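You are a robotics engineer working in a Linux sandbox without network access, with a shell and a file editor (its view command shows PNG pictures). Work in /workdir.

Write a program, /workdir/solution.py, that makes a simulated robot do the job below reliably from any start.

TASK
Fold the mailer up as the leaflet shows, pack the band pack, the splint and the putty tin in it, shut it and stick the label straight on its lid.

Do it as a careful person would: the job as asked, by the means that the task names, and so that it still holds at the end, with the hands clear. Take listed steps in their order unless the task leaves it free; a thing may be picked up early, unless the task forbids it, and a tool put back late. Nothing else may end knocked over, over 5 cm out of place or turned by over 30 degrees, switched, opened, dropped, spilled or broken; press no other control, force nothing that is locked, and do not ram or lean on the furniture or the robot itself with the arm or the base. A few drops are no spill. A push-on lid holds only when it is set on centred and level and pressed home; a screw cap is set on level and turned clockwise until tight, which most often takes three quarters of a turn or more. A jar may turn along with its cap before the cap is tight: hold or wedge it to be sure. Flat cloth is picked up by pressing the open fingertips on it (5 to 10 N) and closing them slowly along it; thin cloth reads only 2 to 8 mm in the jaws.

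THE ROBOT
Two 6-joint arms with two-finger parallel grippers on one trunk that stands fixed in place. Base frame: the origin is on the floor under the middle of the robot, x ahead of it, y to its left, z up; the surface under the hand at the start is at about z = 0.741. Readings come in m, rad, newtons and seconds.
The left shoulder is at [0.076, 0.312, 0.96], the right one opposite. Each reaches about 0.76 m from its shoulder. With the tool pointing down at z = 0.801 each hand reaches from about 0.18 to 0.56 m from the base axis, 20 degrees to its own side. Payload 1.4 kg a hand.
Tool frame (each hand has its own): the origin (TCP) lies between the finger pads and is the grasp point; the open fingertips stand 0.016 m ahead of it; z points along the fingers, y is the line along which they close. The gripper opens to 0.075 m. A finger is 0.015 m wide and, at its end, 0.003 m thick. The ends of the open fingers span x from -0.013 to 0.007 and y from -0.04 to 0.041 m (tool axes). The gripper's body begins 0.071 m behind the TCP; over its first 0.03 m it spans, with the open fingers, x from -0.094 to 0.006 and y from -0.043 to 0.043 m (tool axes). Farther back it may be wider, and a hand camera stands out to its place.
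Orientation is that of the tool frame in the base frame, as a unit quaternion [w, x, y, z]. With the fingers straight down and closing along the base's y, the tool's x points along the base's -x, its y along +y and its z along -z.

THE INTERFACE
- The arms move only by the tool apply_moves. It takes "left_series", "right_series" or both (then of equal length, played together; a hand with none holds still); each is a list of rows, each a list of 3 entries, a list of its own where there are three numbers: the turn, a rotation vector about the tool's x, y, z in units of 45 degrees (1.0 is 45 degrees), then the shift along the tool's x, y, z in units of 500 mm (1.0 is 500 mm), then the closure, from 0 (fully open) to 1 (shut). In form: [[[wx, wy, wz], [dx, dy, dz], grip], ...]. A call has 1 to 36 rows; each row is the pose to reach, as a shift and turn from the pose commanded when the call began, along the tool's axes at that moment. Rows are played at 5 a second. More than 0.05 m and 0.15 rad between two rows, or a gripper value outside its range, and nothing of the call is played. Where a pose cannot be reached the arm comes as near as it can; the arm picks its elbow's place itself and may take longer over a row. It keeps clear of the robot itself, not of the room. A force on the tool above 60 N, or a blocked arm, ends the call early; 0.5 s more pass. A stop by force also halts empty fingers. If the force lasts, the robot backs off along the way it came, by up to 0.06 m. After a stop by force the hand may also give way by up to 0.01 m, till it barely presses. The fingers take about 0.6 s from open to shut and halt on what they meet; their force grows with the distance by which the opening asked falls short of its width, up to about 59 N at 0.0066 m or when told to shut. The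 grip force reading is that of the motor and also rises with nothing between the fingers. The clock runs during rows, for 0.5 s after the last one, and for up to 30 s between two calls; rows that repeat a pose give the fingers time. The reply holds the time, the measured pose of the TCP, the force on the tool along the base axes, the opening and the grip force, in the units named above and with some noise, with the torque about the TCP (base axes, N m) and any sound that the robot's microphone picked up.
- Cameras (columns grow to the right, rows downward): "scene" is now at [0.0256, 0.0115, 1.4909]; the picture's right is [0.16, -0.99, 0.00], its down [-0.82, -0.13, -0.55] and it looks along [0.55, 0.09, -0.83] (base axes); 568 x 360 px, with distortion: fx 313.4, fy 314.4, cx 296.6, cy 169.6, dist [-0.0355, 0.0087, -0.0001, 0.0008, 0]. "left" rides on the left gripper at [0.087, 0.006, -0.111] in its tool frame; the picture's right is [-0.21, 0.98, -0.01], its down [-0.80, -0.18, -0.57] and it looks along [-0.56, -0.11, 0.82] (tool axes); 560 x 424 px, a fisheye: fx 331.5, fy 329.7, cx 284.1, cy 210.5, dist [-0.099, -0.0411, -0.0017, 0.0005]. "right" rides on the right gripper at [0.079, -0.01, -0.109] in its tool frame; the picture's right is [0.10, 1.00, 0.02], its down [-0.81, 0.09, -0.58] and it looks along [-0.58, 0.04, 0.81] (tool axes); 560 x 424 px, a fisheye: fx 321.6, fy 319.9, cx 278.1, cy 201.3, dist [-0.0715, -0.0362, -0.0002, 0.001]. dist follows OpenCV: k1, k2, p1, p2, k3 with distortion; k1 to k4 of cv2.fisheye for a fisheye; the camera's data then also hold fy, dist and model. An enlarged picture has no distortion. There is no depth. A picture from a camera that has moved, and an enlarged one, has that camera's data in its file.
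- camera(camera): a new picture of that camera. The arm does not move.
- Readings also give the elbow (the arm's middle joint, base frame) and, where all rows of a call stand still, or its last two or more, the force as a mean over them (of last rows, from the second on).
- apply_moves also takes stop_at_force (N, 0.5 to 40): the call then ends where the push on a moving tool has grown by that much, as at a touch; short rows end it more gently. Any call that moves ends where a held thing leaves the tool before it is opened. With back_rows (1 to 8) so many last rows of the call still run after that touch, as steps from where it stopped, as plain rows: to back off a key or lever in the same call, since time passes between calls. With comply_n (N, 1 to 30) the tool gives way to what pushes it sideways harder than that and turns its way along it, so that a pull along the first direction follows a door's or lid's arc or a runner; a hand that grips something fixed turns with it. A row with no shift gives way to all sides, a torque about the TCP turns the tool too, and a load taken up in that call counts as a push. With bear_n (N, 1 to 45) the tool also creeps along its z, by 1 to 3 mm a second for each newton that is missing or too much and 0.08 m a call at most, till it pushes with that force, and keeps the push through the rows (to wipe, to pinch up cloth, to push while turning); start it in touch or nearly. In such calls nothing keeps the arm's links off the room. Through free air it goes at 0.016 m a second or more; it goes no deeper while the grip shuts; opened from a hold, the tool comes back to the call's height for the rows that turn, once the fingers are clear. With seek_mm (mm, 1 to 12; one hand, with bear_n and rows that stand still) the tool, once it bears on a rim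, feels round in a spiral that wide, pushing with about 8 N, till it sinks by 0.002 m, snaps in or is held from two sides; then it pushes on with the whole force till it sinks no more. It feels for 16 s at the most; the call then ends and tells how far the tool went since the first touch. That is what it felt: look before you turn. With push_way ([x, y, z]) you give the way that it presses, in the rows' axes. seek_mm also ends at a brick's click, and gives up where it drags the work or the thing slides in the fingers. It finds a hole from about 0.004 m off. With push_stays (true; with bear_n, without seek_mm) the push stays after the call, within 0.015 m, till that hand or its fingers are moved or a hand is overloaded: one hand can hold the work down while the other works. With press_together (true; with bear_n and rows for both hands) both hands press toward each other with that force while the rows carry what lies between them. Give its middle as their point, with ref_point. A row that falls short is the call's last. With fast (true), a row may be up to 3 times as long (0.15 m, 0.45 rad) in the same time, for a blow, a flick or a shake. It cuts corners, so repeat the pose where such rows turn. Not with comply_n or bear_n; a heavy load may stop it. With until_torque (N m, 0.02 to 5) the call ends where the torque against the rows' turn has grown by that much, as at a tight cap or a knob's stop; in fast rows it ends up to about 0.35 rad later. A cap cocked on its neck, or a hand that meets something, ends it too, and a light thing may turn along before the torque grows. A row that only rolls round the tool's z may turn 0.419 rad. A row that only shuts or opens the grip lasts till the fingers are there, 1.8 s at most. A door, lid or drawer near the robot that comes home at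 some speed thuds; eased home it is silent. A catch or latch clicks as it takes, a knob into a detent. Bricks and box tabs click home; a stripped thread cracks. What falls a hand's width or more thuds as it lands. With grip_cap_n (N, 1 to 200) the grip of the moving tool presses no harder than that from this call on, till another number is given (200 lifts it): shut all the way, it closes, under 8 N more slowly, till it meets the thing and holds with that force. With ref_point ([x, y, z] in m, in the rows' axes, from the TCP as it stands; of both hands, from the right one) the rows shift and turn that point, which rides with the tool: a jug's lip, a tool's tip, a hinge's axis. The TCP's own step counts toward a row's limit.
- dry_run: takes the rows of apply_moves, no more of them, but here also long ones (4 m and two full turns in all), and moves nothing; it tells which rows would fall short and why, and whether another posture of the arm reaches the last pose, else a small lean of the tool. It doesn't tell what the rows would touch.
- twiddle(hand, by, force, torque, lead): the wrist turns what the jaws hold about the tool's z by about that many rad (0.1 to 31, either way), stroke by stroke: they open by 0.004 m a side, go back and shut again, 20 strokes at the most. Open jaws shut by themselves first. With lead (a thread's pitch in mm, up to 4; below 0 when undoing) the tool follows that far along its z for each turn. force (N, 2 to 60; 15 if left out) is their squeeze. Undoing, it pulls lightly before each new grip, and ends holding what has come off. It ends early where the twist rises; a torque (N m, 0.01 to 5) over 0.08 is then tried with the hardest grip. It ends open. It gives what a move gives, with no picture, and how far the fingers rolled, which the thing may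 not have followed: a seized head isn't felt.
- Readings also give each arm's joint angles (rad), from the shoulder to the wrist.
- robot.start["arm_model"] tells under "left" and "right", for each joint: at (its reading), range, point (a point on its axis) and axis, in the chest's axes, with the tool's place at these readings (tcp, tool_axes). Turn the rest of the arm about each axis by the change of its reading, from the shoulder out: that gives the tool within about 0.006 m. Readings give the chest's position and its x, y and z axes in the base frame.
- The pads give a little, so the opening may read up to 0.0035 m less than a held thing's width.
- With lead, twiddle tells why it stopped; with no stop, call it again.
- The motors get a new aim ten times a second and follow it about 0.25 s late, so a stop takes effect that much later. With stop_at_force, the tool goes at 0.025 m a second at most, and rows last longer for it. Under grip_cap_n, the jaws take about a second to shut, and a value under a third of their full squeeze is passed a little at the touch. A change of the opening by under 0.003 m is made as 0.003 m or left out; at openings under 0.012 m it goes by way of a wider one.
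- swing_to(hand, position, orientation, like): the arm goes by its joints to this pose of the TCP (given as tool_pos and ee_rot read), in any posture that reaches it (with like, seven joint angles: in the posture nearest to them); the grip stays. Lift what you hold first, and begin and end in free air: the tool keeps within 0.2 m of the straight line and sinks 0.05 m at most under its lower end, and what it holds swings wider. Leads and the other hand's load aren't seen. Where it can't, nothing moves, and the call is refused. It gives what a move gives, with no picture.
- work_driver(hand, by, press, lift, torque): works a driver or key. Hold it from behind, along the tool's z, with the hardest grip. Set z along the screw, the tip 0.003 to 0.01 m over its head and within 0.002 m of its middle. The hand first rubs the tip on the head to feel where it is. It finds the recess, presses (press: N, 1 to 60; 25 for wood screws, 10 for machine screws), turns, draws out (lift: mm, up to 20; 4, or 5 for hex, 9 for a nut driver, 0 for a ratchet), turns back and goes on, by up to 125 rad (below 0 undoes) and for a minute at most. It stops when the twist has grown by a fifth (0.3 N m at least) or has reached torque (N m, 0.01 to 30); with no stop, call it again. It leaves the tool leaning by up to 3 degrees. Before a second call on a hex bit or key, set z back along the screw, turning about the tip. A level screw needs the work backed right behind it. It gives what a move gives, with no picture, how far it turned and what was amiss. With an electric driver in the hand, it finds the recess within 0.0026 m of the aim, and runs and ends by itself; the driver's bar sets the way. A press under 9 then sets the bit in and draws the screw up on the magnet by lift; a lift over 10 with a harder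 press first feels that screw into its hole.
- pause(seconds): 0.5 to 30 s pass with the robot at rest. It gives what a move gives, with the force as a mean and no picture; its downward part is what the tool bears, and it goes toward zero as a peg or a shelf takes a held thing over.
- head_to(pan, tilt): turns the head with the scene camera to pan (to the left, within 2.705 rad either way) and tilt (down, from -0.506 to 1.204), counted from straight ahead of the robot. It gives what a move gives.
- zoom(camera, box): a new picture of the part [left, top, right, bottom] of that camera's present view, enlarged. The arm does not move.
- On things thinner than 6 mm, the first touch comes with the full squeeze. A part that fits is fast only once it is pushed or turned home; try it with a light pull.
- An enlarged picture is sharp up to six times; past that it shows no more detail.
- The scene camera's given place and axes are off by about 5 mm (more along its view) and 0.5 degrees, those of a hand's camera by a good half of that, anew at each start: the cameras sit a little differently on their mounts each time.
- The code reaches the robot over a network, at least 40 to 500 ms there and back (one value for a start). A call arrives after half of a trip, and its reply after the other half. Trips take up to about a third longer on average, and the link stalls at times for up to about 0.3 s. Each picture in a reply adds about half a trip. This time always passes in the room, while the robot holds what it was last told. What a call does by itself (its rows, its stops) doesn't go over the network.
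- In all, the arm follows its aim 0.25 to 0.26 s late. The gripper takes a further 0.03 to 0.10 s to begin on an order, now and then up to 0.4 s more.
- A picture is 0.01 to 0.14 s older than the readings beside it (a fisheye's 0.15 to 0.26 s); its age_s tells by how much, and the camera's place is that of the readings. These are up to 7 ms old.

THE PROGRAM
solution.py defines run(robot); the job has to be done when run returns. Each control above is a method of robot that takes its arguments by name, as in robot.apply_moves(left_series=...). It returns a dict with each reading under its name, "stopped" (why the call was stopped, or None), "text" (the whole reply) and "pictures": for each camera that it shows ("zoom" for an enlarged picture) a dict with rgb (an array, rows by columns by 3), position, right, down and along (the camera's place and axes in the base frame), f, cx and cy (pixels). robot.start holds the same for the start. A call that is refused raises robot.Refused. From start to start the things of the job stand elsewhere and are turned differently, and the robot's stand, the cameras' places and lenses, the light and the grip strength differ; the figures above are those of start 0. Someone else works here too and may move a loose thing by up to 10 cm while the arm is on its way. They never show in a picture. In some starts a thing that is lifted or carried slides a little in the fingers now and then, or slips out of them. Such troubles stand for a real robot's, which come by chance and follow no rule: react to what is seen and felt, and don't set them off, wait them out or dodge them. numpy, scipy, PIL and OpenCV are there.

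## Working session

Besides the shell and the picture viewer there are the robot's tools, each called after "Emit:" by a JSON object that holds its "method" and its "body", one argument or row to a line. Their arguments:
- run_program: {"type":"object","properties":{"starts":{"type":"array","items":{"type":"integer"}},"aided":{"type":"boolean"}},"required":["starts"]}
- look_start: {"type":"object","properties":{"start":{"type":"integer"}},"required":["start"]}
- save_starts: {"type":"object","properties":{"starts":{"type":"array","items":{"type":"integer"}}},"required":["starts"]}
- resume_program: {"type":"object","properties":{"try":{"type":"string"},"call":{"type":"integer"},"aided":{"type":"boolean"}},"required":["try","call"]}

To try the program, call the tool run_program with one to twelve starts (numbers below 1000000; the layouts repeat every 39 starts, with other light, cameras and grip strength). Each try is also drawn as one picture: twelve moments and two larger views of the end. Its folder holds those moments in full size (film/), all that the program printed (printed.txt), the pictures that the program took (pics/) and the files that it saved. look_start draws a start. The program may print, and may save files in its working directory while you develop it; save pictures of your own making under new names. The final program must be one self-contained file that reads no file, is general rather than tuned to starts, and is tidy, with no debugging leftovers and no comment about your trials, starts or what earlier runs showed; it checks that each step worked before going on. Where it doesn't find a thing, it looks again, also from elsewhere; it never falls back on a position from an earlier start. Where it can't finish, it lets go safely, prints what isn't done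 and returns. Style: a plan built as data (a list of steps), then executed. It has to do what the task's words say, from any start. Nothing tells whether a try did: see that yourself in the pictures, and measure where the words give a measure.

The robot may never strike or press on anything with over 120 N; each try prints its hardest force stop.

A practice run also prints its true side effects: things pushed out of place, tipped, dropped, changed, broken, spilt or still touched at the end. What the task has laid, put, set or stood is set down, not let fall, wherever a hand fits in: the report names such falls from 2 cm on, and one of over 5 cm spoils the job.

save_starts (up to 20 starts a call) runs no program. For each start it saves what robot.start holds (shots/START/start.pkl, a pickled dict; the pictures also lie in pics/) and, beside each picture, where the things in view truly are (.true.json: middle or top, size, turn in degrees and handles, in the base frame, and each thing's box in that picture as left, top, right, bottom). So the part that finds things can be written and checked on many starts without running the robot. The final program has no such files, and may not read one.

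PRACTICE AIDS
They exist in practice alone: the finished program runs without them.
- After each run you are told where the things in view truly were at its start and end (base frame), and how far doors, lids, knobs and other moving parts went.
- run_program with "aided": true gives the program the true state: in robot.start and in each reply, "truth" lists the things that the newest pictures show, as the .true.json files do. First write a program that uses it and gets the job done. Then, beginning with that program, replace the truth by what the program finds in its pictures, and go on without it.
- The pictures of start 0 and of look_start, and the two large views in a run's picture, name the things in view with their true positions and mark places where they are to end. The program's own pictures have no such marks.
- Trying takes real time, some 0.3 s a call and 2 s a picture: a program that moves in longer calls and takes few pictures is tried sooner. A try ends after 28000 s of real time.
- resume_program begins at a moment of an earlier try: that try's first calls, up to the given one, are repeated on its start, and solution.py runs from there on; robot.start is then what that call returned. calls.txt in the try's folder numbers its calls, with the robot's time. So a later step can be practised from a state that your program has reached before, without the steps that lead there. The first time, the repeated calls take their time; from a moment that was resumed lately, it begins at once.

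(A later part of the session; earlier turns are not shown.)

View /workdir/tmp/c25.jpg

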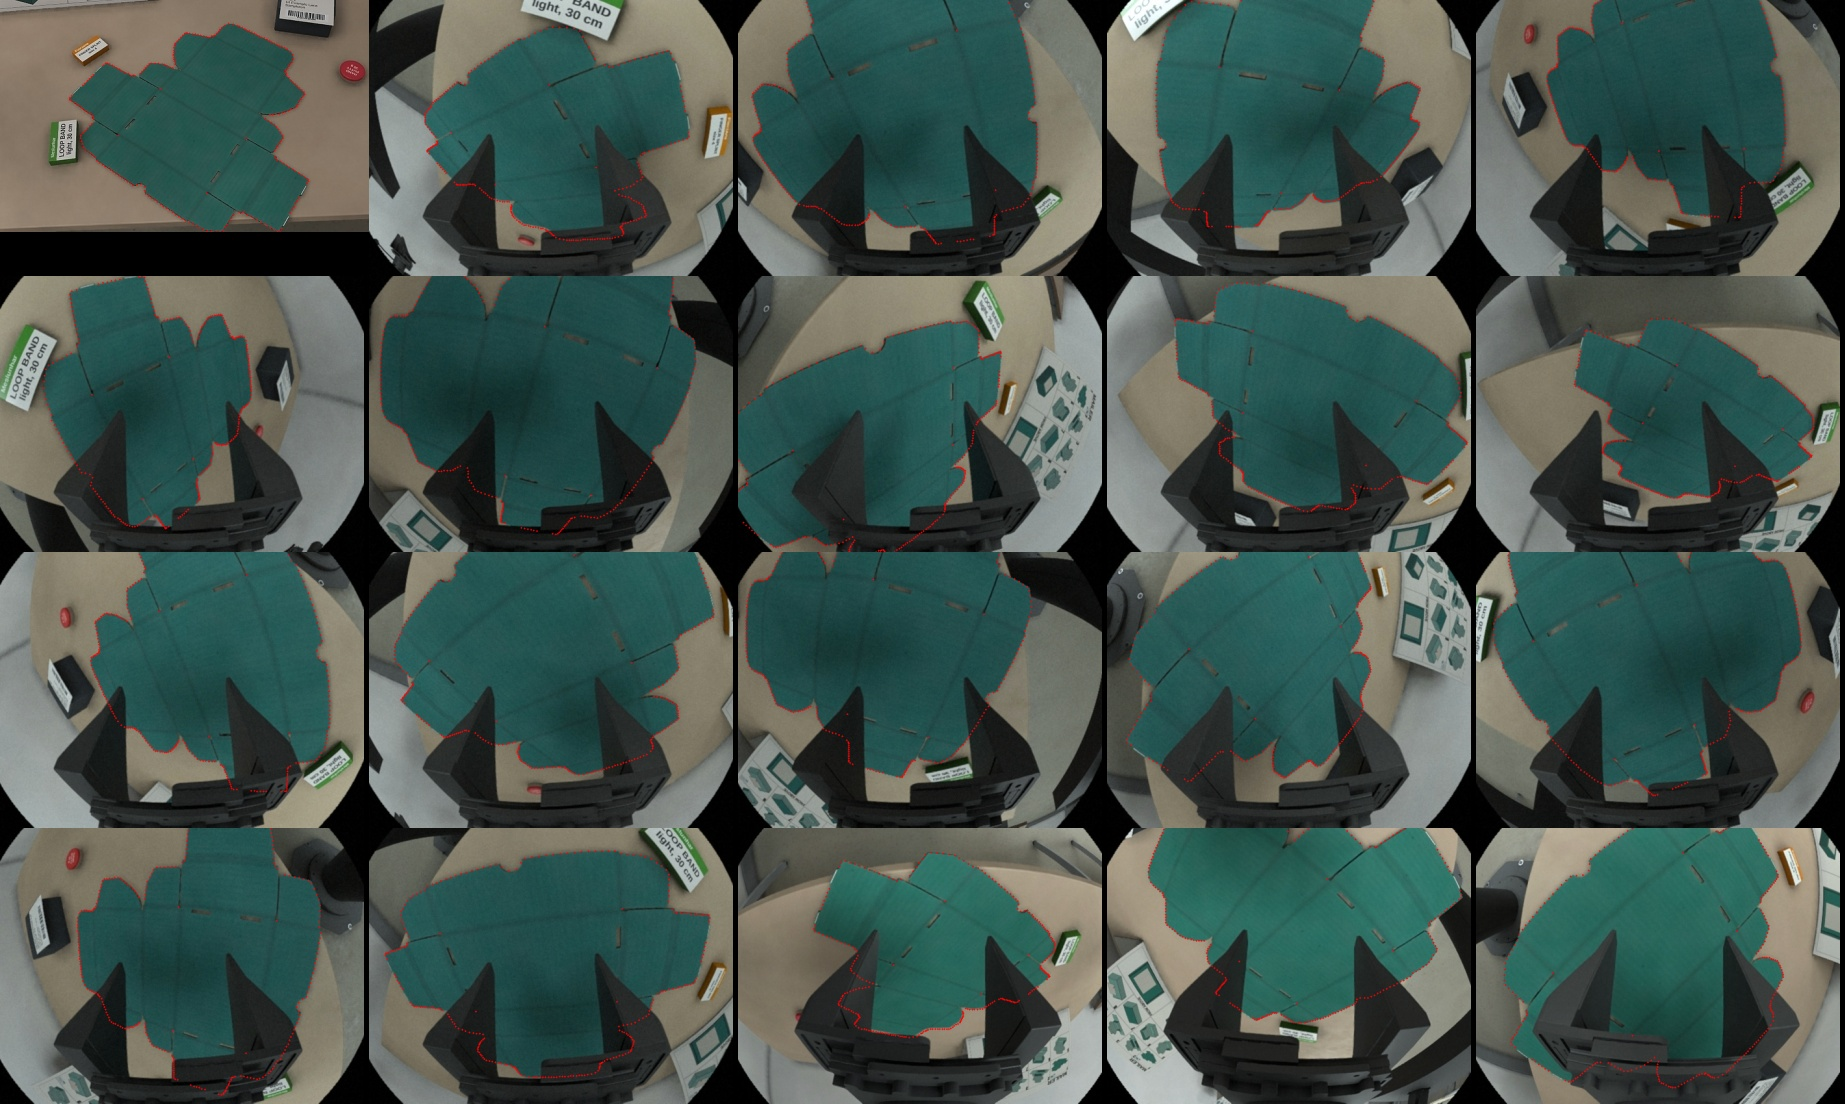

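```bash
cd /workdir; cat > tools/cal2.py <<'E'
import sys,pickle; sys.path[:0]=['src','tools']
from core import *
from scipy.optimize import least_squares
np.set_printoptions(precision=2,suppress=True,linewidth=190)
D=pickle.load(open('tmp/cal.pkl','rb'))
def grav(h,q):
    T,P,A=forward(h,q)
    ms=[((P[1]+P[2])/2,1.24,1),((P[2]+P[3])/2,0.85,2),((P[3]+P[4])/2,0.46,3),(P[4],0.35,4),(apply(T,[-0.044,0,-0.095]),0.6,5)]
    return np.array([sum(A[j]@np.cross(p-P[j],[0,0,-9.81*m]) for p,m,k in ms if k>=j) for j in range(6)])
for key,L in D.items():
    h=key[1]
    Rs=[read_pose(l[0],h) for l in L];qs=[solve_arm(h,R)[0] for R in Rs];gs=[grav(h,q) for q in qs]
    qc=[solve_arm(h,l[1])[0] for l in L]
    mounts=[inverse(R)@l[2].pose for R,l in zip(Rs,L)]
    mount=pose(Rotation.from_matrix([m[:3,:3] for m in mounts]).mean().as_matrix(),np.mean([m[:3,3] for m in mounts],0))
    if key==(25,'left'): print('mount sd',np.std([m[:3,3] for m in mounts],0)*1000,np.std([rotvec(mount[:3,:3].T@m[:3,:3]) for m in mounts],0)/DEG)
    qs=[solve_arm(h,l[2].pose@inverse(mount))[0] for l in L]
    for name,use in [('off',[0]),('off+mount',[0,1]),('+grav',[0,1,2]),('+gravsign',[0,1,3]),('+both',[0,1,2,3]),('+base',[0,1,4]),('+dir',[0,1,5]),('all',[0,1,2,3,4,5])]:
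        def res(x):
            X=np.zeros((6,6));X[use]=x.reshape(-1,6);out=[]
            for q,g,l,c in zip(qs,gs,L,qc):
                T=pose(rot(X[4,:3]),X[4,3:]*.1)@forward(h,q+X[0]+X[2]*g/[1,5,5,1,1,1]+X[3]*np.tanh(g/0.1)+X[5]*np.tanh((c-q)/0.002))[0]@pose(rot(X[1,:3]),X[1,3:]*.1)
                Tt=l[4]@inverse(mount)
                out.append(np.r_[(T[:3,3]-Tt[:3,3])*1000,rotvec(T[:3,:3]@Tt[:3,:3].T)/DEG*3])
            return np.r_[np.ravel(out),x/0.05]
        r=least_squares(res,np.zeros(6*len(use)));e=r.fun[:96].reshape(-1,6)
        print(key,name.ljust(10),np.sqrt((e**2).mean(0))/[1,1,1,3,3,3],r.x/DEG if name in('off+mount','+base','+grav') else '')
E
python3 tools/cal2.py
```

```text
mount sd [0.19 0.2  0.19] [0.04 0.08 0.07]
(25, 'left') off        [3.67 3.   3.49 0.28 0.18 0.23] 
(25, 'left') off+mount  [3.46 2.54 2.69 0.23 0.32 0.22] [-0.14 -2.76  5.34 -6.57  0.96 -2.62 -0.07 -0.23 -2.68  0.64  0.12 -3.55]
(25, 'left') +grav      [2.12 2.05 0.92 0.32 0.55 0.22] [-0.2  -5.78  4.59 -6.16  0.89 -2.7  -0.06 -0.22 -2.71  0.13  0.03 -1.85  0.    1.33  1.16 -0.51  3.78  0.  ]
(25, 'left') +gravsign  [2.81 2.13 2.53 0.28 0.4  0.21] 
(25, 'left') +both      [2.15 2.   0.94 0.32 0.55 0.22] 
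(25, 'left') +base      [1.07 1.16 0.44 0.24 0.14 0.16] [-1.66  0.25  0.68 -4.94  1.14 -2.54 -0.04 -0.12 -2.7  -0.56  0.38 -1.01  0.2  -0.38  1.67 -0.33  4.6   1.66]
(25, 'left') +dir       [3.01 1.92 2.44 0.31 0.39 0.2 ] 
(25, 'left') all        [0.88 0.75 0.48 0.21 0.16 0.09] 
(25, 'right') off        [3.94 4.43 1.98 0.38 0.45 0.24] 
(25, 'right') off+mount  [1.01 1.34 1.38 0.28 0.45 0.17] [-0.23 -0.67  1.82 -1.72 -0.9  -0.34  0.22 -0.4  -0.2  -3.63 -0.31 -0.69]
(25, 'right') +grav      [0.92 1.29 0.86 0.27 0.42 0.17] [-0.26 -2.56  0.98 -1.58 -0.97 -0.35  0.26 -0.31 -0.2  -3.63 -0.34  0.5   0.    0.79  0.97  0.6   1.55  0.  ]
(25, 'right') +gravsign  [1.02 1.34 1.42 0.27 0.38 0.17] 
(25, 'right') +both      [0.96 1.27 0.87 0.26 0.41 0.17] 
(25, 'right') +base      [1.01 1.1  0.76 0.26 0.35 0.1 ] [-0.38  0.24  0.95 -1.86 -1.43 -0.52  0.21 -0.38 -0.33 -3.84 -0.44  0.14 -0.47 -0.31 -0.31  0.82 -4.14  1.24]
(25, 'right') +dir       [0.88 0.93 1.37 0.27 0.43 0.16] 
(25, 'right') all        [0.85 0.64 0.56 0.24 0.31 0.1 ] 
(0, 'left') off        [3.45 1.8  1.61 0.36 0.53 0.28] 
(0, 'left') off+mount  [0.83 0.89 0.92 0.17 0.44 0.17] [ 0.92 -0.16  0.52 -0.07  1.72  0.17 -0.43  0.01 -0.55  1.69  1.63 -2.54]
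(0, 'left') +grav      [0.84 0.76 0.99 0.15 0.4  0.17] [ 0.93 -0.56  0.03 -0.09  1.73  0.15 -0.41  0.04 -0.53  1.66  1.56 -2.27  0.    0.17  0.59  0.43  0.27  0.  ]
(0, 'left') +gravsign  [0.73 0.78 0.91 0.16 0.42 0.17] 
(0, 'left') +both      [0.84 0.72 0.98 0.14 0.36 0.17] 
(0, 'left') +base      [0.68 0.91 0.75 0.14 0.43 0.17] [ 1.9   0.13  0.39  0.04  1.99  0.08 -0.37  0.03 -0.62  1.75  1.59 -3.    0.13 -0.47 -1.06  1.48  2.19 -1.59]
(0, 'left') +dir       [0.54 0.66 0.93 0.15 0.42 0.14] 
(0, 'left') all        [0.6  0.49 0.57 0.11 0.35 0.12] 
(0, 'right') off        [1.73 1.24 1.14 0.12 0.12 0.19] 
(0, 'right') off+mount  [1.02 0.96 0.88 0.13 0.12 0.14] [ 0.78 -0.44  1.16 -1.45  1.93  1.   -0.04 -0.09  1.23  0.41 -0.51 -1.05]
(0, 'right') +grav      [0.88 0.89 0.57 0.12 0.15 0.14] [ 0.8  -1.58  1.04 -1.27  1.96  1.01 -0.04 -0.04  1.23  0.39 -0.5  -0.28 -0.    0.54  0.09  0.61  0.36  0.  ]
(0, 'right') +gravsign  [1.01 0.94 0.89 0.1  0.13 0.14] 
(0, 'right') +both      [0.89 0.87 0.57 0.12 0.14 0.14] 
(0, 'right') +base      [0.95 0.84 0.45 0.16 0.1  0.13] [ 0.09  0.39  0.69 -1.61  1.73  0.88 -0.03 -0.03  1.16  0.27 -0.64 -0.29 -0.05 -0.36  0.47  0.27 -0.75  1.49]
(0, 'right') +dir       [0.86 0.79 0.73 0.12 0.1  0.13] 
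(0, 'right') all        [0.64 0.43 0.32 0.07 0.09 0.11] 
(12, 'left') off        [1.59 2.19 2.09 0.29 0.31 0.21] 
(12, 'left') off+mount  [1.85 1.17 1.49 0.17 0.28 0.24] [-0.99 -1.43  2.85 -3.72 -1.68 -0.36 -0.32 -0.28 -0.25 -0.36 -0.23 -2.34]
(12, 'left') +grav      [1.04 0.94 0.65 0.24 0.36 0.21] [-1.06 -3.23  2.53 -3.66 -1.7  -0.37 -0.39 -0.2  -0.37 -0.63 -0.01 -1.71 -0.    0.86  0.63 -0.27  1.54  0.  ]
(12, 'left') +gravsign  [1.53 1.01 1.51 0.2  0.33 0.21] 
(12, 'left') +both      [1.04 0.94 0.64 0.24 0.36 0.21] 
(12, 'left') +base      [0.45 0.77 0.56 0.16 0.13 0.17] [-0.7   0.41  0.31 -2.73 -1.35 -0.08 -0.33 -0.21 -0.24 -0.91  0.36 -0.4   0.2  -0.57  0.11  0.1   1.91  0.33]
(12, 'left') +dir       [1.53 0.97 1.26 0.17 0.32 0.21] 
(12, 'left') all        [0.42 0.41 0.26 0.08 0.11 0.11] 
(12, 'right') off        [2.88 2.05 0.97 0.39 0.51 0.17] 
(12, 'right') off+mount  [1.79 1.18 1.03 0.36 0.49 0.19] [-0.3   0.78 -0.92  1.1  -0.07  0.19  0.12  0.08  0.4  -1.67 -0.47 -0.24]
(12, 'right') +grav      [1.52 1.18 0.99 0.34 0.55 0.2 ] [-0.3   0.64 -2.1   1.04 -0.09  0.17  0.14  0.11  0.41 -1.59 -0.54 -0.11  0.    0.07  1.21  0.6  -0.13  0.  ]
(12, 'right') +gravsign  [1.51 1.1  1.03 0.37 0.56 0.19] 
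(12, 'right') +both      [1.5  1.18 0.99 0.34 0.55 0.2 ] 
(12, 'right') +base      [1.45 1.14 0.66 0.33 0.49 0.15] [-1.07  0.33  0.17  0.62 -0.22  0.49  0.03 -0.03  0.56 -1.48 -0.16 -0.62 -0.25 -0.24  1.21  1.56 -3.57 -0.69]
(12, 'right') +dir       [1.57 1.25 1.01 0.36 0.5  0.16] 
(12, 'right') all        [1.27 1.   0.68 0.33 0.48 0.12] 
```

```bash
cd /workdir; cat > tools/cal3.py <<'E'
import sys,pickle; sys.path[:0]=['src','tools']
from core import *
from scipy.optimize import minimize
np.set_printoptions(precision=2,suppress=True,linewidth=190)
D=pickle.load(open('tmp/cal.pkl','rb'))
def sk(v): return np.array([[0,-v[2],v[1]],[v[2],0,-v[0]],[-v[1],v[0],0]])
def grav(h,q):
    T,P,A=forward(h,q)
    ms=[((P[1]+P[2])/2,1.24,1),((P[2]+P[3])/2,0.85,2),((P[3]+P[4])/2,0.46,3),(P[4],0.35,4),(apply(T,[-0.044,0,-0.095]),0.6,5)]
    return np.array([sum(A[j]@np.cross(p-P[j],[0,0,-9.81*m]) for p,m,k in ms if k>=j) for j in range(6)])
data=[]
for key,L in D.items():
    h=key[1]
    Rs=[read_pose(l[0],h) for l in L]
    mounts=[inverse(R)@l[2].pose for R,l in zip(Rs,L)]
    mount=pose(Rotation.from_matrix([m[:3,:3] for m in mounts]).mean().as_matrix(),np.mean([m[:3,3] for m in mounts],0))
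    F={};Y=[];prev=None
    for l in L:
        R=l[2].pose@inverse(mount);Tt=l[4]@inverse(mount);q=solve_arm(h,R)[0];c=solve_arm(h,l[1])[0]
        T,P,A=forward(h,solve_arm(h,blend(R,Tt,0.5))[0]);p=T[:3,3];g=grav(h,q)
        J=np.vstack([np.cross(A,p-P).T,A.T]);Z=np.zeros((3,3));I=np.eye(3);Rr=T[:3,:3]
        f=dict(off123=J[:,:3],off456=J[:,3:],mt=np.vstack([Rr,Z]),mr=np.vstack([-sk(p-apply(T,mount[:3,3]))@Rr,Rr]),bt=np.vstack([I,Z]),br=np.vstack([-sk(p-P[0]),I]),
          grav=(J*g/[1,5,5,1,1,1])[:,1:5],gs=(J*np.tanh(g/0.1))[:,3:5],dir=(J*np.tanh((c-q)/0.002))[:,[0,4,5]],dir2=(J*np.tanh((c-q)/0.002))[:,1:4],
          mv=(J*np.sign(c-prev if prev is not None else 0*c))[:,[0,4,5]],
          posonly=np.vstack([J[:3],np.zeros((3,6))]),rb=np.vstack([Z,I]),rt=np.vstack([Z,Rr]),
          gain=J*(q-[0,0.7,0,0.9,0,0]),len=np.vstack([np.array([unit(P[i+1]-P[i]) for i in range(4)]+[A[1]]).T,np.zeros((3,5))]),
          sin=np.hstack([J*np.sin(q),J*np.cos(q)]),
          twist=np.array([np.r_[np.cross(unit(P[i+1]-P[i]),p-P[i]),unit(P[i+1]-P[i])] for i in range(4)]).T,
          scale=np.r_[p-[0.45,0.05,0.74],0,0,0][:,None])
        prev=c
        for k in f:F.setdefault(k,[]).append(f[k])
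        F.setdefault('_J',[]).append(J)
        Y.append(np.r_[Tt[:3,3]-R[:3,3],rotvec(Tt[:3,:3]@R[:3,:3].T)])
    from scipy.linalg import block_diag
    Js=F.pop('_J')
    F={k:np.vstack(v) for k,v in F.items()}
    for j in range(6): F['n%d'%j]=block_diag(*[J[:,j:j+1] for J in Js])
    F['np']=np.diag(np.tile([1,1,1,0,0,0],16));F['nr']=np.diag(np.tile([0,0,0,1,1,1],16))
    data.append((key,F,{k:v@v.T for k,v in F.items()},np.ravel(Y)))
names=list(data[0][1])
def nll(x):
    t=0;G=np.zeros(len(x))
    for _,F,K,y in data:
        C=sum(np.exp(2*a)*K[n] for a,n in zip(x,names))+1e-10*np.eye(96);Ci=np.linalg.inv(C);al=Ci@y
        t+=y@al+np.linalg.slogdet(C)[1];W=Ci-np.outer(al,al)
        G+=[2*np.exp(2*a)*(W*K[n]).sum() for a,n in zip(x,names)]
    return t,G
r=minimize(nll,np.full(len(names),np.log(0.003)),jac=True,method='L-BFGS-B')
print({n:round(float(np.exp(a))*1000,2) for n,a in zip(names,r.x)})
for key,F,K,y in data:
    C=sum(np.exp(2*a)*K[n] for a,n in zip(r.x,names));Ci=np.linalg.inv(C);al=Ci@y
    e=np.array([np.linalg.solve(Ci[6*i:6*i+6,6*i:6*i+6],al[6*i:6*i+6]) for i in range(16)])
    print(key,'loo',np.sqrt((e**2).mean(0))*[1000,1000,1000,57,57,57])
    for n,a in zip(names,r.x):
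        if n[0]!='n' and np.exp(a)>0.0005: print('   ',n,np.exp(2*a)*F[n].T@al*1000,end='')
    print()
E
python3 tools/cal3.py
```

```text
{'off123': 0.02, 'off456': 35.84, 'mt': 2.38, 'mr': 3.04, 'bt': 4.66, 'br': 7.58, 'grav': 3.05, 'gs': 2.82, 'dir': 1.69, 'dir2': 0.0, 'mv': 0.0, 'posonly': 0.0, 'rb': 0.0, 'rt': 0.0, 'gain': 0.0, 'len': 1.77, 'sin': 0.0, 'twist': 0.0, 'scale': 5.2, 'n0': 0.0, 'n1': 0.0, 'n2': 0.0, 'n3': 0.0, 'n4': 0.0, 'n5': 0.0, 'np': 0.79, 'nr': 3.82}
(25, 'left') loo [1.57 1.09 0.63 0.25 0.15 0.12]
    off456 [-79.62  19.87 -90.64]    mt [-0.56  2.54 -1.77]    mr [-0.57 -1.53 -1.19]    bt [-13.1    5.91   1.49]    br [ 5.76 -2.35 -0.68]    grav [1.67 1.76 0.23 0.58]    gs [0.99 2.43]    dir [-2.61 -0.04 -1.  ]    len [-1.37 -1.4  -1.34 -2.6  -0.48]    scale [-0.93]
(25, 'right') loo [1.11 0.84 0.86 0.29 0.33 0.09]
    off456 [-22.42 -24.99 -11.82]    mt [-5.67 -0.29  0.94]    mr [ 3.65 -4.77  0.03]    bt [-3.    1.08  1.06]    br [-9.92 -4.2  -8.53]    grav [2.22 0.64 1.98 0.08]    gs [3.92 1.72]    dir [-2.08 -1.72  0.4 ]    len [-2.39 -0.54 -0.84 -2.12 -0.48]    scale [-4.01]
(0, 'left') loo [0.85 0.76 0.79 0.13 0.47 0.16]
    off456 [  1.94  35.39 -10.04]    mt [ 2.84  2.57 -4.51]    mr [-5.07  1.04 -0.59]    bt [ 0.43  1.83 -0.96]    br [  1.02 -11.46  13.68]    grav [ 4.5   1.91 -2.72  0.54]    gs [4.03 1.77]    dir [-2.09 -0.49 -0.42]    len [-1.65 -0.62  2.03 -1.35 -0.59]    scale [-1.02]
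(0, 'right') loo [0.63 0.59 0.44 0.08 0.1  0.12]
    off456 [-19.15  28.78  33.61]    mt [ 1.19 -2.1  -0.6 ]    mr [ 0.15 -0.57  0.64]    bt [-3.1   0.63  1.48]    br [-5.37 -2.22  8.9 ]    grav [ 1.64 -0.15  1.17 -0.06]    gs [3.07 0.29]    dir [-2.38 -0.21 -0.67]    len [-0.42 -1.48 -0.81 -1.17 -0.54]    scale [-4.53]
(12, 'left') loo [0.49 0.46 0.44 0.12 0.13 0.14]
    off456 [-43.17 -23.99  -4.13]    mt [-0.94  0.17 -1.65]    mr [-4.96 -2.45 -0.07]    bt [-7.6  -1.03  0.66]    br [ 4.29 -8.02 -9.06]    grav [ 2.97 -0.16  1.    0.03]    gs [3.09 1.59]    dir [-1.61 -0.44  0.03]    len [-1.45 -0.72 -1.63  0.33 -0.07]    scale [-3.19]
(12, 'right') loo [1.8  1.31 0.87 0.38 0.55 0.13]
    off456 [16.03 -3.72 17.54]    mt [-2.24 -0.66 -0.39]    mr [0.32 0.06 0.3 ]    bt [ 5.71 -0.59 -2.78]    br [-3.7  -5.29  1.72]    grav [ 2.21  0.75  0.88 -0.13]    gs [-1.69  0.76]    dir [-2.55 -1.14  0.92]    len [-0.67  0.67 -0.34 -2.26  0.74]    scale [-4.82]
```

```bash
cd /workdir; cat > src/motion.py <<'E'

# ---------------------------------------------------------------- moving

class Trouble(Exception):
    """A step that did not work."""


def gravity_torques(hand, q):
    T, points, lines = forward(hand, q)
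    middles = np.vstack([(points[1:4] + points[2:5]) / 2, points[4], apply(T, [-0.044, 0, -0.095])])
    weights = -9.81 * np.array([1.24, 0.85, 0.46, 0.35, 0.6])
    torques = np.zeros(6)
    for j in range(1, 6):
        moment = weights[j - 1:] @ (middles[j - 1:] - points[j])
        torques[j] = lines[j, 0] * moment[1] - lines[j, 1] * moment[0]
    return torques


class Arm:
    """One arm: what it was told, what it reads, and how its true pose differs from the read one."""

    # wrist zeros, turn and shift of the base, sag of four joints, play of two, turn and shift of the camera
    USUAL = np.array([0] * 9 + [0.0005, 0.0002, 0.0005, 0.0003, 0.0025, 0.0015] + [0] * 6, float)
    SPREAD = np.array([0.04] * 3 + [0.008] * 3 + [0.007] * 3 + [0.0003, 0.0003, 0.002, 0.001, 0.0015, 0.001]
                      + [0.005] * 3 + [0.003] * 3)

    def __init__(self, hand, start):
        self.hand = hand
        self.errors = self.USUAL.copy()
        self.grip = 0.0
        self.update(start)
        self.told = self.read
        self.mount = inverse(self.read) @ View(start["pictures"][hand]).given

    def update(self, reply):
        self.read = read_pose(reply, self.hand)
        self.opening = reply[self.hand + "_opening"]
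        self.force = np.array(reply[self.hand + "_contact_force"])

    def _bend(self, torques, errors):
        bend = np.zeros(6)
        bend[3:] += errors[:3]
        bend[1:5] += errors[9:13] * torques[1:5]
        bend[3:5] += errors[13:15] * np.tanh(torques[3:5] / 0.1)
        return bend

    def _base(self, errors):
        return pose(None, errors[6:9]) @ about(ARM_BASE[self.hand], errors[3:6])

    def true_at(self, q, torques, errors):
        return self._base(errors) @ forward(self.hand, q + self._bend(torques, errors))[0]

    def to_true(self, read):
        q = solve_arm(self.hand, read)[0]
        return self.true_at(q, gravity_torques(self.hand, q), self.errors)

    def joints_for(self, true):
        """The joint readings at a true pose, and how much room the joints have left there."""
        q, margin = solve_arm(self.hand, inverse(self._base(self.errors)) @ true)
        q = q - self._bend(gravity_torques(self.hand, q), self.errors)
        return q, min(margin, np.min(q - JOINT_LOW), np.min(JOINT_HIGH - q))

    def to_read(self, true):
        return forward(self.hand, np.clip(self.joints_for(true)[0], JOINT_LOW + 0.01, JOINT_HIGH - 0.01))[0]

    def camera_mount(self, errors=None):
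        errors = self.errors if errors is None else errors
        return self.mount @ pose(rot(errors[15:18]), errors[18:21])

    @property
    def at(self):
        return self.to_true(self.read)

    @property
    def aim(self):
        return self.to_true(self.told)


class Rig:
    """The robot, moved by true poses of its tools."""

    def __init__(self, robot):
        self.robot = robot
        self.arms = {hand: Arm(hand, robot.start) for hand in HANDS}
        self.reply = robot.start
        self.sounds = []

    def _note(self, reply):
        self.reply = reply
        for arm in self.arms.values():
            arm.update(reply)
        return reply

    def wait(self, seconds=0.5):
        return self._note(self.robot.pause(seconds=seconds))

    def swing(self, hand, true):
        arm = self.arms[hand]
        read = arm.to_read(true)
        self._note(self.robot.swing_to(hand=hand, position=[float(v) for v in read[:3, 3]],
                                       orientation=quaternion(read),
                                       like=reading_from_joints(hand, solve_arm(hand, read)[0])))
        arm.told = read

    def move(self, paths, speed=0.1, spin=0.65, **options):
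        """Plays paths of equal length together: {hand: [pose or (pose, grip), ...]}."""
        rows = {hand: [] for hand in paths}
        last = {hand: (self.arms[hand].aim, self.arms[hand].grip) for hand in paths}
        for goals in zip(*paths.values()):
            goals = {hand: goal if isinstance(goal, tuple) else (goal, last[hand][1])
                     for hand, goal in zip(paths, goals)}
            gaps = np.array([gap(last[hand][0], goals[hand][0]) for hand in paths])
            count = max(1, math.ceil(5 * np.max(gaps / [speed, spin]) - 0.05))
            for hand in paths:
                (A, a), (B, b) = last[hand], goals[hand]
                rows[hand] += [(self.arms[hand].to_read(blend(A, B, k / count)), a + (b - a) * k / count)
                               for k in range(1, count + 1)]
            last = goals
        return self.play(rows, **options)

    def play(self, rows, **options):
        total = len(next(iter(rows.values())))
        size = math.ceil(total / math.ceil(total / 36))
        for first in range(0, total, size):
            series = {}
            for hand, steps in rows.items():
                back = inverse(self.arms[hand].told)
                series[hand + "_series"] = [
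                    [(rotvec((back @ T)[:3, :3]) / (45 * DEG)).tolist(), ((back @ T)[:3, 3] / 0.5).tolist(),
                     float(min(1.0, max(0.0, grip)))] for T, grip in steps[first:first + size]]
            reply = self._note(self.robot.apply_moves(**series, **options))
            for hand, steps in rows.items():
                arm = self.arms[hand]
                arm.told, arm.grip = steps[first:first + size][-1]
                if reply["stopped"]:
                    arm.told = arm.read
            if reply["stopped"]:
                break
        return self.reply

    def grip(self, hand, closure, **options):
        return self.play({hand: [(self.arms[hand].told, closure)] * 2}, **options)

E
cat > tools/cal4.py <<'E'
import sys,pickle; sys.path[:0]=['src','tools']
from core import *
exec(open('src/motion.py').read())
from scipy.optimize import least_squares
np.set_printoptions(precision=2,suppress=True,linewidth=190)
D=pickle.load(open('tmp/cal.pkl','rb'));out={}
for (st,h),L in D.items():
    arm=Arm(h,pickle.load(open(f'shots/{st}/start.pkl','rb')))
    mounts=[inverse(read_pose(l[0],h))@l[2].pose for l in L]
    arm.mount=pose(Rotation.from_matrix([m[:3,:3] for m in mounts]).mean().as_matrix(),np.mean([m[:3,3] for m in mounts],0))
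    qs=[solve_arm(h,l[2].pose@inverse(arm.mount))[0] for l in L];gs=[gravity_torques(h,q) for q in qs]
    def res(x):
        e=Arm.USUAL+x*Arm.SPREAD;o=[]
        for q,g,l in zip(qs,gs,L):
            T=arm.true_at(q,g,e);Tt=l[4]@inverse(arm.camera_mount(e))
            o.append(np.r_[(T[:3,3]-Tt[:3,3])/0.0008,rotvec(T[:3,:3]@Tt[:3,:3].T)/0.004])
        return np.r_[np.ravel(o),x]
    r=least_squares(res,np.zeros(21),loss='soft_l1',f_scale=2);print(st,h,np.sqrt((r.fun[:96]**2).mean()),r.x)
    out[f'{st} {h}']=(np.round(Arm.USUAL+r.x*Arm.SPREAD,5).tolist(),np.round(arm.mount,5).tolist())
open('exp/stored.py','w').write('STORED='+repr(out)+'\n')
E
python3 tools/cal4.py
cat > exp/dev.py <<'E'

# ---- development helpers
np.set_printoptions(precision=1,suppress=True,linewidth=200)
_LOG=open('log.txt','w')
def log(*a):
    print(*a,file=_LOG);_LOG.flush()
SHORT={'front wall':'F','back wall':'B','lid':'lid','tuck flap':'tuck'}
for _s in ('left','right'):
    for _n,_k in (('front ear','fe'),('back ear','be'),('outer wall','o'),('wall top','t'),('inner wall','i'),('lid wing','w')): SHORT[f'{_s} {_n}']=_s[0].upper()+_k
def tstr(r):
    s=''
    for t in r.get('truth',[]):
        if t['name']=='mailer': s+=f"M{[int(round(v*1000)) for v in t['centre']]} {t['yaw']:.0f} t{t['tilt']} | "
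    s+=' '.join(sorted(f"{SHORT[t['name'][7:]]}={t['now']:.0f}" for t in r.get('truth',[]) if 'now' in t and t['name'].startswith('mailer') and abs(t['now'])>0.6))
    return s
KNOWN=('time_s','left_','right_','chest','head pan','left joints','right joints')
def extra(r):
    return ' ; '.join(l for l in r['text'].split('\n') if not l.startswith(KNOWN))
def true_mailer(r):
    T={t['name']:t for t in r['truth']};m=T['mailer']
    names={'front wall':'front','back wall':'back','lid':'lid','tuck flap':'tuck'}
    for s in HANDS: names.update({f'{s} outer wall':f'{s} outer'})
    z=(m['centre'][2]+sum(m['foot_top_z']))/3-0.0015
    return pose(rot(EZ*m['yaw']*DEG),[*m['centre'][:2],z])
def state(rig,tag,M=None,hands=HANDS):
    s=f"[{rig.reply['time_s']:.0f}s] {tag}: "
    Mi=inverse(M) if M is not None else np.eye(4)
    for h in hands:
        a=rig.arms[h];A=Mi@a.at;C=Mi@a.aim
        s+=f"{h[0]} tip{apply(A,TIP)*1000} err{(apply(A,TIP)-apply(C,TIP))*1000} F{Mi[:3,:3]@a.force} "
    log(s,tstr(rig.reply),rig.reply['stopped'] or '',extra(rig.reply))
TIP=np.array([0.002,0,0.016])
def stored_rig(robot,st):
    if 'left' not in robot.start['pictures']:
        r=robot.pause(seconds=0.5)
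        for h in ('left','right'): r['pictures'].update(robot.camera(camera=h)['pictures'])
        robot.start=r
    rig=Rig(robot)
    for h in HANDS:
        e,m=STORED[f'{st} {h}'];rig.arms[h].errors=np.array(e);rig.arms[h].mount=np.array(m)
    rig.sc=View(robot.start['pictures']['scene'] if 'scene' in robot.start['pictures'] else robot.camera(camera='scene')['pictures']['scene'])
    return rig
def shot(rig,p,w=70):
    u=rig.sc.project(p);u=np.clip(u,[w+1,w*.63+1],[567-w,359-w*.63])
    return rig.robot.zoom(camera='scene',box=[int(u[0]-w),int(u[1]-w*.63),int(u[0]+w),int(u[1]+w*.63)])
def tip_at(M,p,R,tip=TIP):
    return M@pose(R,np.array(p)*MM-R@tip)
E
cat > exp/e2.py <<'E'
def run(robot):
    rig=stored_rig(robot,12);M=true_mailer(robot.start)
    W=pose(None,[0.36,-0.17,M[2,3]]);h='right'
    rig.swing('left',pose(axes(-EZ,-EX),[0.25,0.48,0.98]))
    R0=axes(-EZ,-EX)
    rig.swing(h,tip_at(W,[0,0,60],R0));rig.grip(h,1)
    for name,R in [('down',R0)]+[(f'y{a}',R0@rot(EY*a*DEG)) for a in (-50,-25,20)]+[(f'x{a}',R0@rot(EX*a*DEG)) for a in (-30,-55,-70)]:
        log(name,rig.arms[h].joints_for(tip_at(W,[0,0,0],R)),R[2])
        rig.move({h:[tip_at(W,[0,0,40],R),tip_at(W,[0,0,12],R)]},speed=0.15)
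        for z in (6,2,-2,-6,-12)+((-20,) if name=='down' else ()):
            rig.move({h:[tip_at(W,[0,0,z],R)]},speed=0.03);state(rig,f'z {z}',W,[h])
        if name=='down':
            rig.wait(3);state(rig,'wait',W,[h])
            for p in [(0,20,-12),(0,40,-12),(20,40,-12),(40,40,-12),(0,40,-12)]:
                rig.move({h:[tip_at(W,p,R)]},speed=0.03);state(rig,f'drag {p}',W,[h])
        shot(rig,W[:3,3],47)
        rig.move({h:[tip_at(W,[0,0,40],R)]},speed=0.15)
    rig.move({h:[tip_at(W,[0,0,15],R0)]})
    rig.move({h:[tip_at(W,[0,0,-25],R0)]},speed=0.02,stop_at_force=4);state(rig,'stop',W,[h])
    rig.play({h:[(pose(None,[0,0,0.03])@rig.arms[h].told,1)]*3});state(rig,'after',W,[h])
E
cat > b.sh <<'E'
cd /workdir; cat src/core.py src/blank.py src/motion.py exp/stored.py exp/dev.py exp/$1.py > solution.py; python3 -m py_compile solution.py
E
sh b.sh e2
```

```text
25 left 1.0053239041125228 [-1.92  0.5  -2.18  0.48 -0.71  0.31 -2.47  0.87  0.43 -0.19  0.25  0.14  0.1  -0.21  0.46 -0.27  0.32 -0.2   0.81  0.3  -0.14]
25 right 1.087954640309065 [-0.54 -0.63 -0.32 -1.04 -0.71 -1.3  -0.84 -0.18  0.41  0.11  0.45  0.67  0.01  1.    0.15 -1.07 -0.66 -0.5  -0.13  1.21  1.73]
0 left 1.0238844954605706 [ 0.12  0.85 -0.26 -0.   -1.3   1.56  0.04  0.21 -0.36  0.39  0.18  0.12  0.02  0.75  0.02  0.32  0.93  0.36  0.63 -0.01 -2.03]
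0 right 0.7060838866894121 [-0.43  0.73  0.82 -0.21 -0.75  1.06 -0.6  -0.03  0.21  0.1   0.17  0.26 -0.05  0.71 -0.26 -0.05 -0.18  0.15 -0.66 -0.29  0.12]
12 left 0.5970520689785577 [-1.05 -0.56 -0.1   0.52 -1.34 -1.14 -1.52 -0.01  0.2   0.5   0.08  0.19  0.08  0.42  0.52 -0.38  0.95  0.65  0.12  0.23  0.37]
12 right 1.518153377302301 [ 0.27 -0.12  0.46 -0.71 -0.66  0.31  0.63 -0.12 -0.03 -0.18 -0.02  0.2  -0.03 -0.22 -0.11 -0.32 -0.28 -0.06 -0.24  0.7   0.21]
```

Emit:
{"method": "run_program", "body": {
  "starts": [12],
  "aided": true
}}

```text
start 12: the program ran to its end; ended at 81 s after 69 calls; force stops 0; side effects: none; picture: runs/006_start12/film.png
truly, at the start (base frame, m): mailer middle [0.45, 0.119, 0.736], turned -84.0 degrees; band pack middle [0.473, -0.23, 0.743], turned -16.0 degrees; mailer inside top [0.454, 0.119, 0.737], turned -84.0 degrees; splint middle [0.573, 0.466, 0.744], turned 74.0 degrees; putty tin middle [0.482, 0.424, 0.743], turned 27.0 degrees; label middle [0.66, -0.149, 0.809], turned -109.0 degrees; mailer right front ear middle [0.372, -0.017, 0.736], turned to -0.0 degrees (shut 90.0, open 0.0); mailer right wall top middle [0.468, -0.05, 0.736], turned to 0.0 degrees (shut 90.0, open 0.0); mailer right inner wall middle [0.472, -0.084, 0.736], turned to 0.0 degrees (shut 90.0, open 0.0); mailer right outer wall middle [0.464, -0.015, 0.736], turned to 0.0 degrees (shut 90.0, open 0.0); mailer front wall middle [0.358, 0.109, 0.736], turned to 0.0 degrees (shut 90.0, open 0.0); mailer right back ear middle [0.555, 0.002, 0.736], turned to 0.0 degrees (shut 90.0, open 0.0); mailer back wall middle [0.543, 0.129, 0.736], turned to -0.0 degrees (shut 90.0, open 0.0); mailer left front ear middle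 [0.346, 0.236, 0.736], turned to -0.0 degrees (shut 90.0, open 0.0); mailer left inner wall middle [0.429, 0.322, 0.736], turned to 0.0 degrees (shut 90.0, open 0.0); mailer right lid wing middle [0.647, 0.024, 0.736], turned to 0.0 degrees (shut 90.0, open 0.0)
truly, at the end (base frame, m): mailer middle [0.45, 0.119, 0.736], turned -84.0 degrees; band pack middle [0.475, -0.229, 0.743], turned -16.0 degrees; mailer inside top [0.454, 0.119, 0.737], turned -84.0 degrees; splint middle [0.573, 0.466, 0.744], turned 74.0 degrees; putty tin middle [0.482, 0.424, 0.743], turned 27.0 degrees; label middle [0.66, -0.149, 0.809], turned -109.0 degrees; mailer right inner wall middle [0.472, -0.084, 0.736], turned to 0.0 degrees (shut 90.0, open 0.0); mailer right front ear middle [0.372, -0.017, 0.736], turned to -0.0 degrees (shut 90.0, open 0.0); mailer right wall top middle [0.468, -0.05, 0.736], turned to 0.0 degrees (shut 90.0, open 0.0); mailer right outer wall middle [0.464, -0.015, 0.736], turned to 0.0 degrees (shut 90.0, open 0.0); mailer right back ear middle [0.555, 0.002, 0.736], turned to 0.0 degrees (shut 90.0, open 0.0); mailer front wall middle [0.358, 0.109, 0.736], turned to 0.0 degrees (shut 90.0, open 0.0); label feeder middle [0.695, -0.161, 0.772], turned -109.0 degrees; mailer left inner wall middle [0.429, 0.322, 0.736], turned to 0.0 degrees (shut 90.0, open 0.0); mailer right lid wing middle [0.647, 0.024, 0.736], turned to 0.0 degrees (shut 90.0, open 0.0); mailer back wall middle [0.543, 0.129, 0.736], turned to -0.0 degrees (shut 90.0, open 0.0)
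truly, parts that move: mailer right front ear turns from 90 (shut) to 0 (open) degrees: -0 at the start, -0 to -0 on the way, -0 at the end; mailer right wall top turns from 90 (shut) to 0 (open) degrees: 0 at the start, 0 to 0 on the way, 0 at the end; mailer right inner wall turns from 90 (shut) to 0 (open) degrees: 0 at the start, 0 to 0 on the way, 0 at the end; mailer right outer wall turns from 90 (shut) to 0 (open) degrees: 0 at the start, 0 to 0 on the way, 0 at the end; mailer front wall turns from 90 (shut) to 0 (open) degrees: 0 at the start, 0 to 0 on the way, 0 at the end; mailer right back ear turns from 90 (shut) to 0 (open) degrees: 0 at the start, 0 to 0 on the way, 0 at the end; mailer back wall turns from 90 (shut) to 0 (open) degrees: -0 at the start, -0 to -0 on the way, -0 at the end; mailer left front ear turns from 90 (shut) to 0 (open) degrees: -0 at the start, -0 to -0 on the way, -0 at the end
```

```bash
cd /workdir; d=$(ls -d runs/* | tail -1); cut -c1-130 $d/log.txt | sed 's/M\[.*|//'; python3 tools/mont.py tmp/m.jpg 4 0.8 $d/pics/*zoom.png
```

```text
down (array([ 0.4,  0.7,  0.3,  0.5, -0. ,  0.3]), 0.9747485209022055) [ 0. -0. -1.]
[6s] z 6: r tip[0.3 0.2 8.4] err[0.4 0.2 2.4] F[ 0.4 -0.7  0.9]     
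[7s] z 2: r tip[0.7 0.4 4.1] err[0.8 0.4 2.1] F[-0.1 -0.7  1.1]     
[8s] z -2: r tip[ 1.  -0.1  0.4] err[ 1.1 -0.   2.4] F[0.7 1.  1.2]     
[9s] z -6: r tip[ 1.2 -0.6 -0.7] err[ 1.3 -0.5  5.3] F[-2.9 -1.3  4.3]     
[10s] z -12: r tip[ 0.8  0.7 -1. ] err[ 0.9  0.7 10.9] F[-2.  -1.   6.7]     
[11s] z -20: r tip[ 0.8  0.4 -1.4] err[ 0.9  0.4 18.6] F[-3.  -1.5 10.8]     
[15s] wait: r tip[ 0.9  0.4 -1.3] err[ 1.   0.5 18.7] F[-2.5 -1.8  9.9]     
[16s] drag (0, 20, -12): r tip[ 0.2  4.2 -1.1] err[  0.3 -15.7  10.9] F[-1.5 -4.4  4.4]     
[18s] drag (0, 40, -12): r tip[ 0.2  7.1 -0.9] err[  0.3 -32.8  11.1] F[-0.4 -7.1  5.2]     
[19s] drag (20, 40, -12): r tip[ 0.9  6.6 -0.6] err[-19.  -33.4  11.4] F[-3.3 -6.8  6. ]     
[21s] drag (40, 40, -12): r tip[ 1.9  6.4 -0. ] err[-38.  -33.5  12. ] F[-6.2 -4.8  5.4]     
[23s] drag (0, 40, -12): r tip[ 0.2  7.4 -1. ] err[  0.3 -32.6  11. ] F[ 2.7 -4.9  7.2]     
y-50 (array([ 0.6,  0.5,  1.2, -0.9,  0.5,  0.4]), 0.28774736283235036) [-0.8  0.  -0.6]
[28s] z 6: r tip[-0.9  0.2  5.3] err[-0.9  0.2 -0.7] F[-0.1  0.5  1.4]     
[29s] z 2: r tip[-1.   0.2  3. ] err[-1.   0.2  1. ] F[-3.3 -1.2  5.3]     
[30s] z -2: r tip[-0.5 -0.6  2.8] err[-0.5 -0.6  4.8] F[-8.9 -1.1 12.4]     
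[31s] z -6: r tip[-0.6 -0.6  2.5] err[-0.6 -0.6  8.5] F[-11.9  -1.1  18.6]     
[32s] z -12: r tip[-0.5 -0.5  1.8] err[-0.5 -0.5 13.8] F[-18.2  -0.6  26.4]     
y-25 (array([ 0.5,  0.4,  0.8, -0.1,  0.2,  0.4]), 0.657325937770985) [-0.4  0.  -0.9]
[36s] z 6: r tip[1.3 0.7 7.9] err[1.3 0.7 1.9] F[-2.6 -0.4  1.2]     
[37s] z 2: r tip[1.9 0.7 3.8] err[1.9 0.7 1.8] F[0.6 0.6 1.4]     
[38s] z -2: r tip[2.1 0.9 1.2] err[2.1 0.9 3.2] F[-0.9 -0.3  5. ]     
[39s] z -6: r tip[2.2 0.8 0.9] err[2.2 0.8 6.9] F[-2.5  0.3  7.9]     
[40s] z -12: r tip[2.2 0.7 0.5] err[ 2.2  0.7 12.5] F[-6.5 -0.3 13.4]     
y20 (array([ 0.3,  1. , -0.1,  1. , -0.1,  0.3]), 0.48703095040895383) [ 0.3  0.  -0.9]
[45s] z 6: r tip[-0.5 -0.6  7.3] err[-0.5 -0.6  1.3] F[-1.7 -1.2  0.4]     
[46s] z 2: r tip[-0.3 -0.2  3.7] err[-0.3 -0.2  1.7] F[1.1 0.1 1.1]     
[47s] z -2: r tip[-0.2 -0.5  3. ] err[-0.2 -0.5  5. ] F[-0.9  0.1  4.3]     
[48s] z -6: r tip[-0.1 -1.   2.7] err[-0.1 -1.   8.7] F[-4.6 -0.6  4.1]     
[49s] z -12: r tip[-0.2  0.   2.5] err[-0.1  0.  14.5] F[-0.9 -1.   5.1]     
x-30 (array([ 0.1,  0.7,  0.5,  0.3, -0.5,  0.1]), 1.0032122486685566) [ 0.   0.5 -0.9]
[53s] z 6: r tip[ 0.9 -1.   7.4] err[ 1.  -1.   1.4] F[-0.4 -0.9  0.5]     
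[54s] z 2: r tip[ 1.3 -0.3  3.9] err[ 1.3 -0.3  1.9] F[-0.2  0.2  0.5]     
[55s] z -2: r tip[ 0.4 -0.4  0.5] err[ 0.5 -0.4  2.5] F[-1.3 -1.9  4.3]     
[56s] z -6: r tip[0.2 0.1 0.4] err[0.3 0.1 6.4] F[-1.9 -0.5  3.6]     
[57s] z -12: r tip[0.1 0.7 0. ] err[ 0.2  0.7 12. ] F[-2.1 -3.6  8.7]     
x-55 (array([-0.1,  0.9,  0.4,  0.4, -1. , -0.1]), 0.5716336032054861) [ 0.   0.8 -0.6]
[61s] z 6: r tip[-1.9  0.5  5.6] err[-1.8  0.5 -0.4] F[-2.2  0.7  2.2]     
[62s] z 2: r tip[-1.2  0.4  2.6] err[-1.1  0.4  0.6] F[0.  0.1 0.4]     
[63s] z -2: r tip[-0.8  0.9  1.5] err[-0.8  0.9  3.5] F[-2.2 -2.   2.1]     
[64s] z -6: r tip[-1.   1.5  1.3] err[-1.   1.5  7.3] F[-2.9 -1.3  2.8]     
[65s] z -12: r tip[0.4 2.8 1.3] err[ 0.4  2.8 13.3] F[-4.5 -1.1  9. ]     
x-70 (array([-0.1,  1.1,  0.3,  0.5, -1.2, -0.3]), 0.3263541989392418) [ 0.   0.9 -0.3]
[69s] z 6: r tip[ 2.7  1.8 16.9] err[ 2.7  1.8 10.9] F[-2.6 -0.2  5.9]     
[70s] z 2: r tip[ 3.   2.8 17.8] err[ 3.   2.8 15.8] F[-4.2 -0.8  6.6]     
[71s] z -2: r tip[ 4.1  3.  18.5] err[ 4.1  3.  20.5] F[-5.4 -1.5 10.1]     
[72s] z -6: r tip[ 5.4  4.1 18.9] err[ 5.4  4.1 24.9] F[-5.4 -0.6 11.8]     
[73s] z -12: r tip[ 6.9  4.  19.6] err[ 6.9  4.  31.6] F[-6.7  0.  14.9]     
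[79s] stop: r tip[1.3 0.5 0.4] err[0. 0. 0.] F[0.4 0.2 0.6]    stopped in row 7 (right hand): the force o
[81s] after: r tip[-0.5 -0.4 25.9] err[-1.8 -1.2 -4.5] F[ 0.5  0.7 -0.3]     
```

```bash
cd /workdir; cat > exp/e3.py <<'E'
def run(robot):
    rig=stored_rig(robot,12);M=true_mailer(robot.start)
    h='right'
    RL=axes([0.3,0,-1],-EY)
    rig.swing('left',tip_at(M,[-40,0,60],RL));rig.grip('left',1)
    rig.move({'left':[tip_at(M,[-40,0,-10],RL)]})
    def Rw(t): return axes([-math.sin(t*DEG),0,-math.cos(t*DEG)],-EY)
    rig.swing(h,tip_at(M,[168,-87,50],Rw(50)));rig.grip(h,1)
    for p in [(168,-87,8),(168,-87,-2),(160,-87,-2),(155,-87,-2),(150,-87,-2),(146,-87,-1),(146,-87,4),(146,-87,10),(144,-87,20)]:
        rig.move({h:[tip_at(M,p,Rw(50))]},speed=0.04);state(rig,f'{p}',M,[h])
    shot(rig,apply(M,[0.13,-0.08,0]),47)
    def arc(a,r=44): return tip_at(M,(100+r*math.cos(a*DEG),-87,1.5+r*math.sin(a*DEG)),Rw(50))
    prev=25
    for top in (45,70,90,110,130,150,170):
        rig.move({h:[arc(a) for a in range(prev,top+1,5)]},speed=0.06);state(rig,f'to {top}',M,[h])
        if top in (90,150): shot(rig,apply(M,[0.13,-0.08,0]),47)
        prev=max(10,top-60)
        rig.move({h:[arc(a) for a in range(top,prev-1,-5)]},speed=0.06);state(rig,f'back {prev}',M,[h])
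    for k in range(3):
        rig.wait(8);state(rig,'wait',M,[h])
E
sh b.sh e3
cat > l.sh <<'E'
cd /workdir; d=$(ls -d runs/* | tail -1); cut -c1-${W:-220} $d/log.txt | tail -n ${N:-200}; python3 tools/mont.py tmp/m.jpg ${1:-3} ${2:-1} $(ls $d/pics/*zoom.png | tail -n ${3:-12}) 2>/dev/null
E
```

```text
(no output)
```

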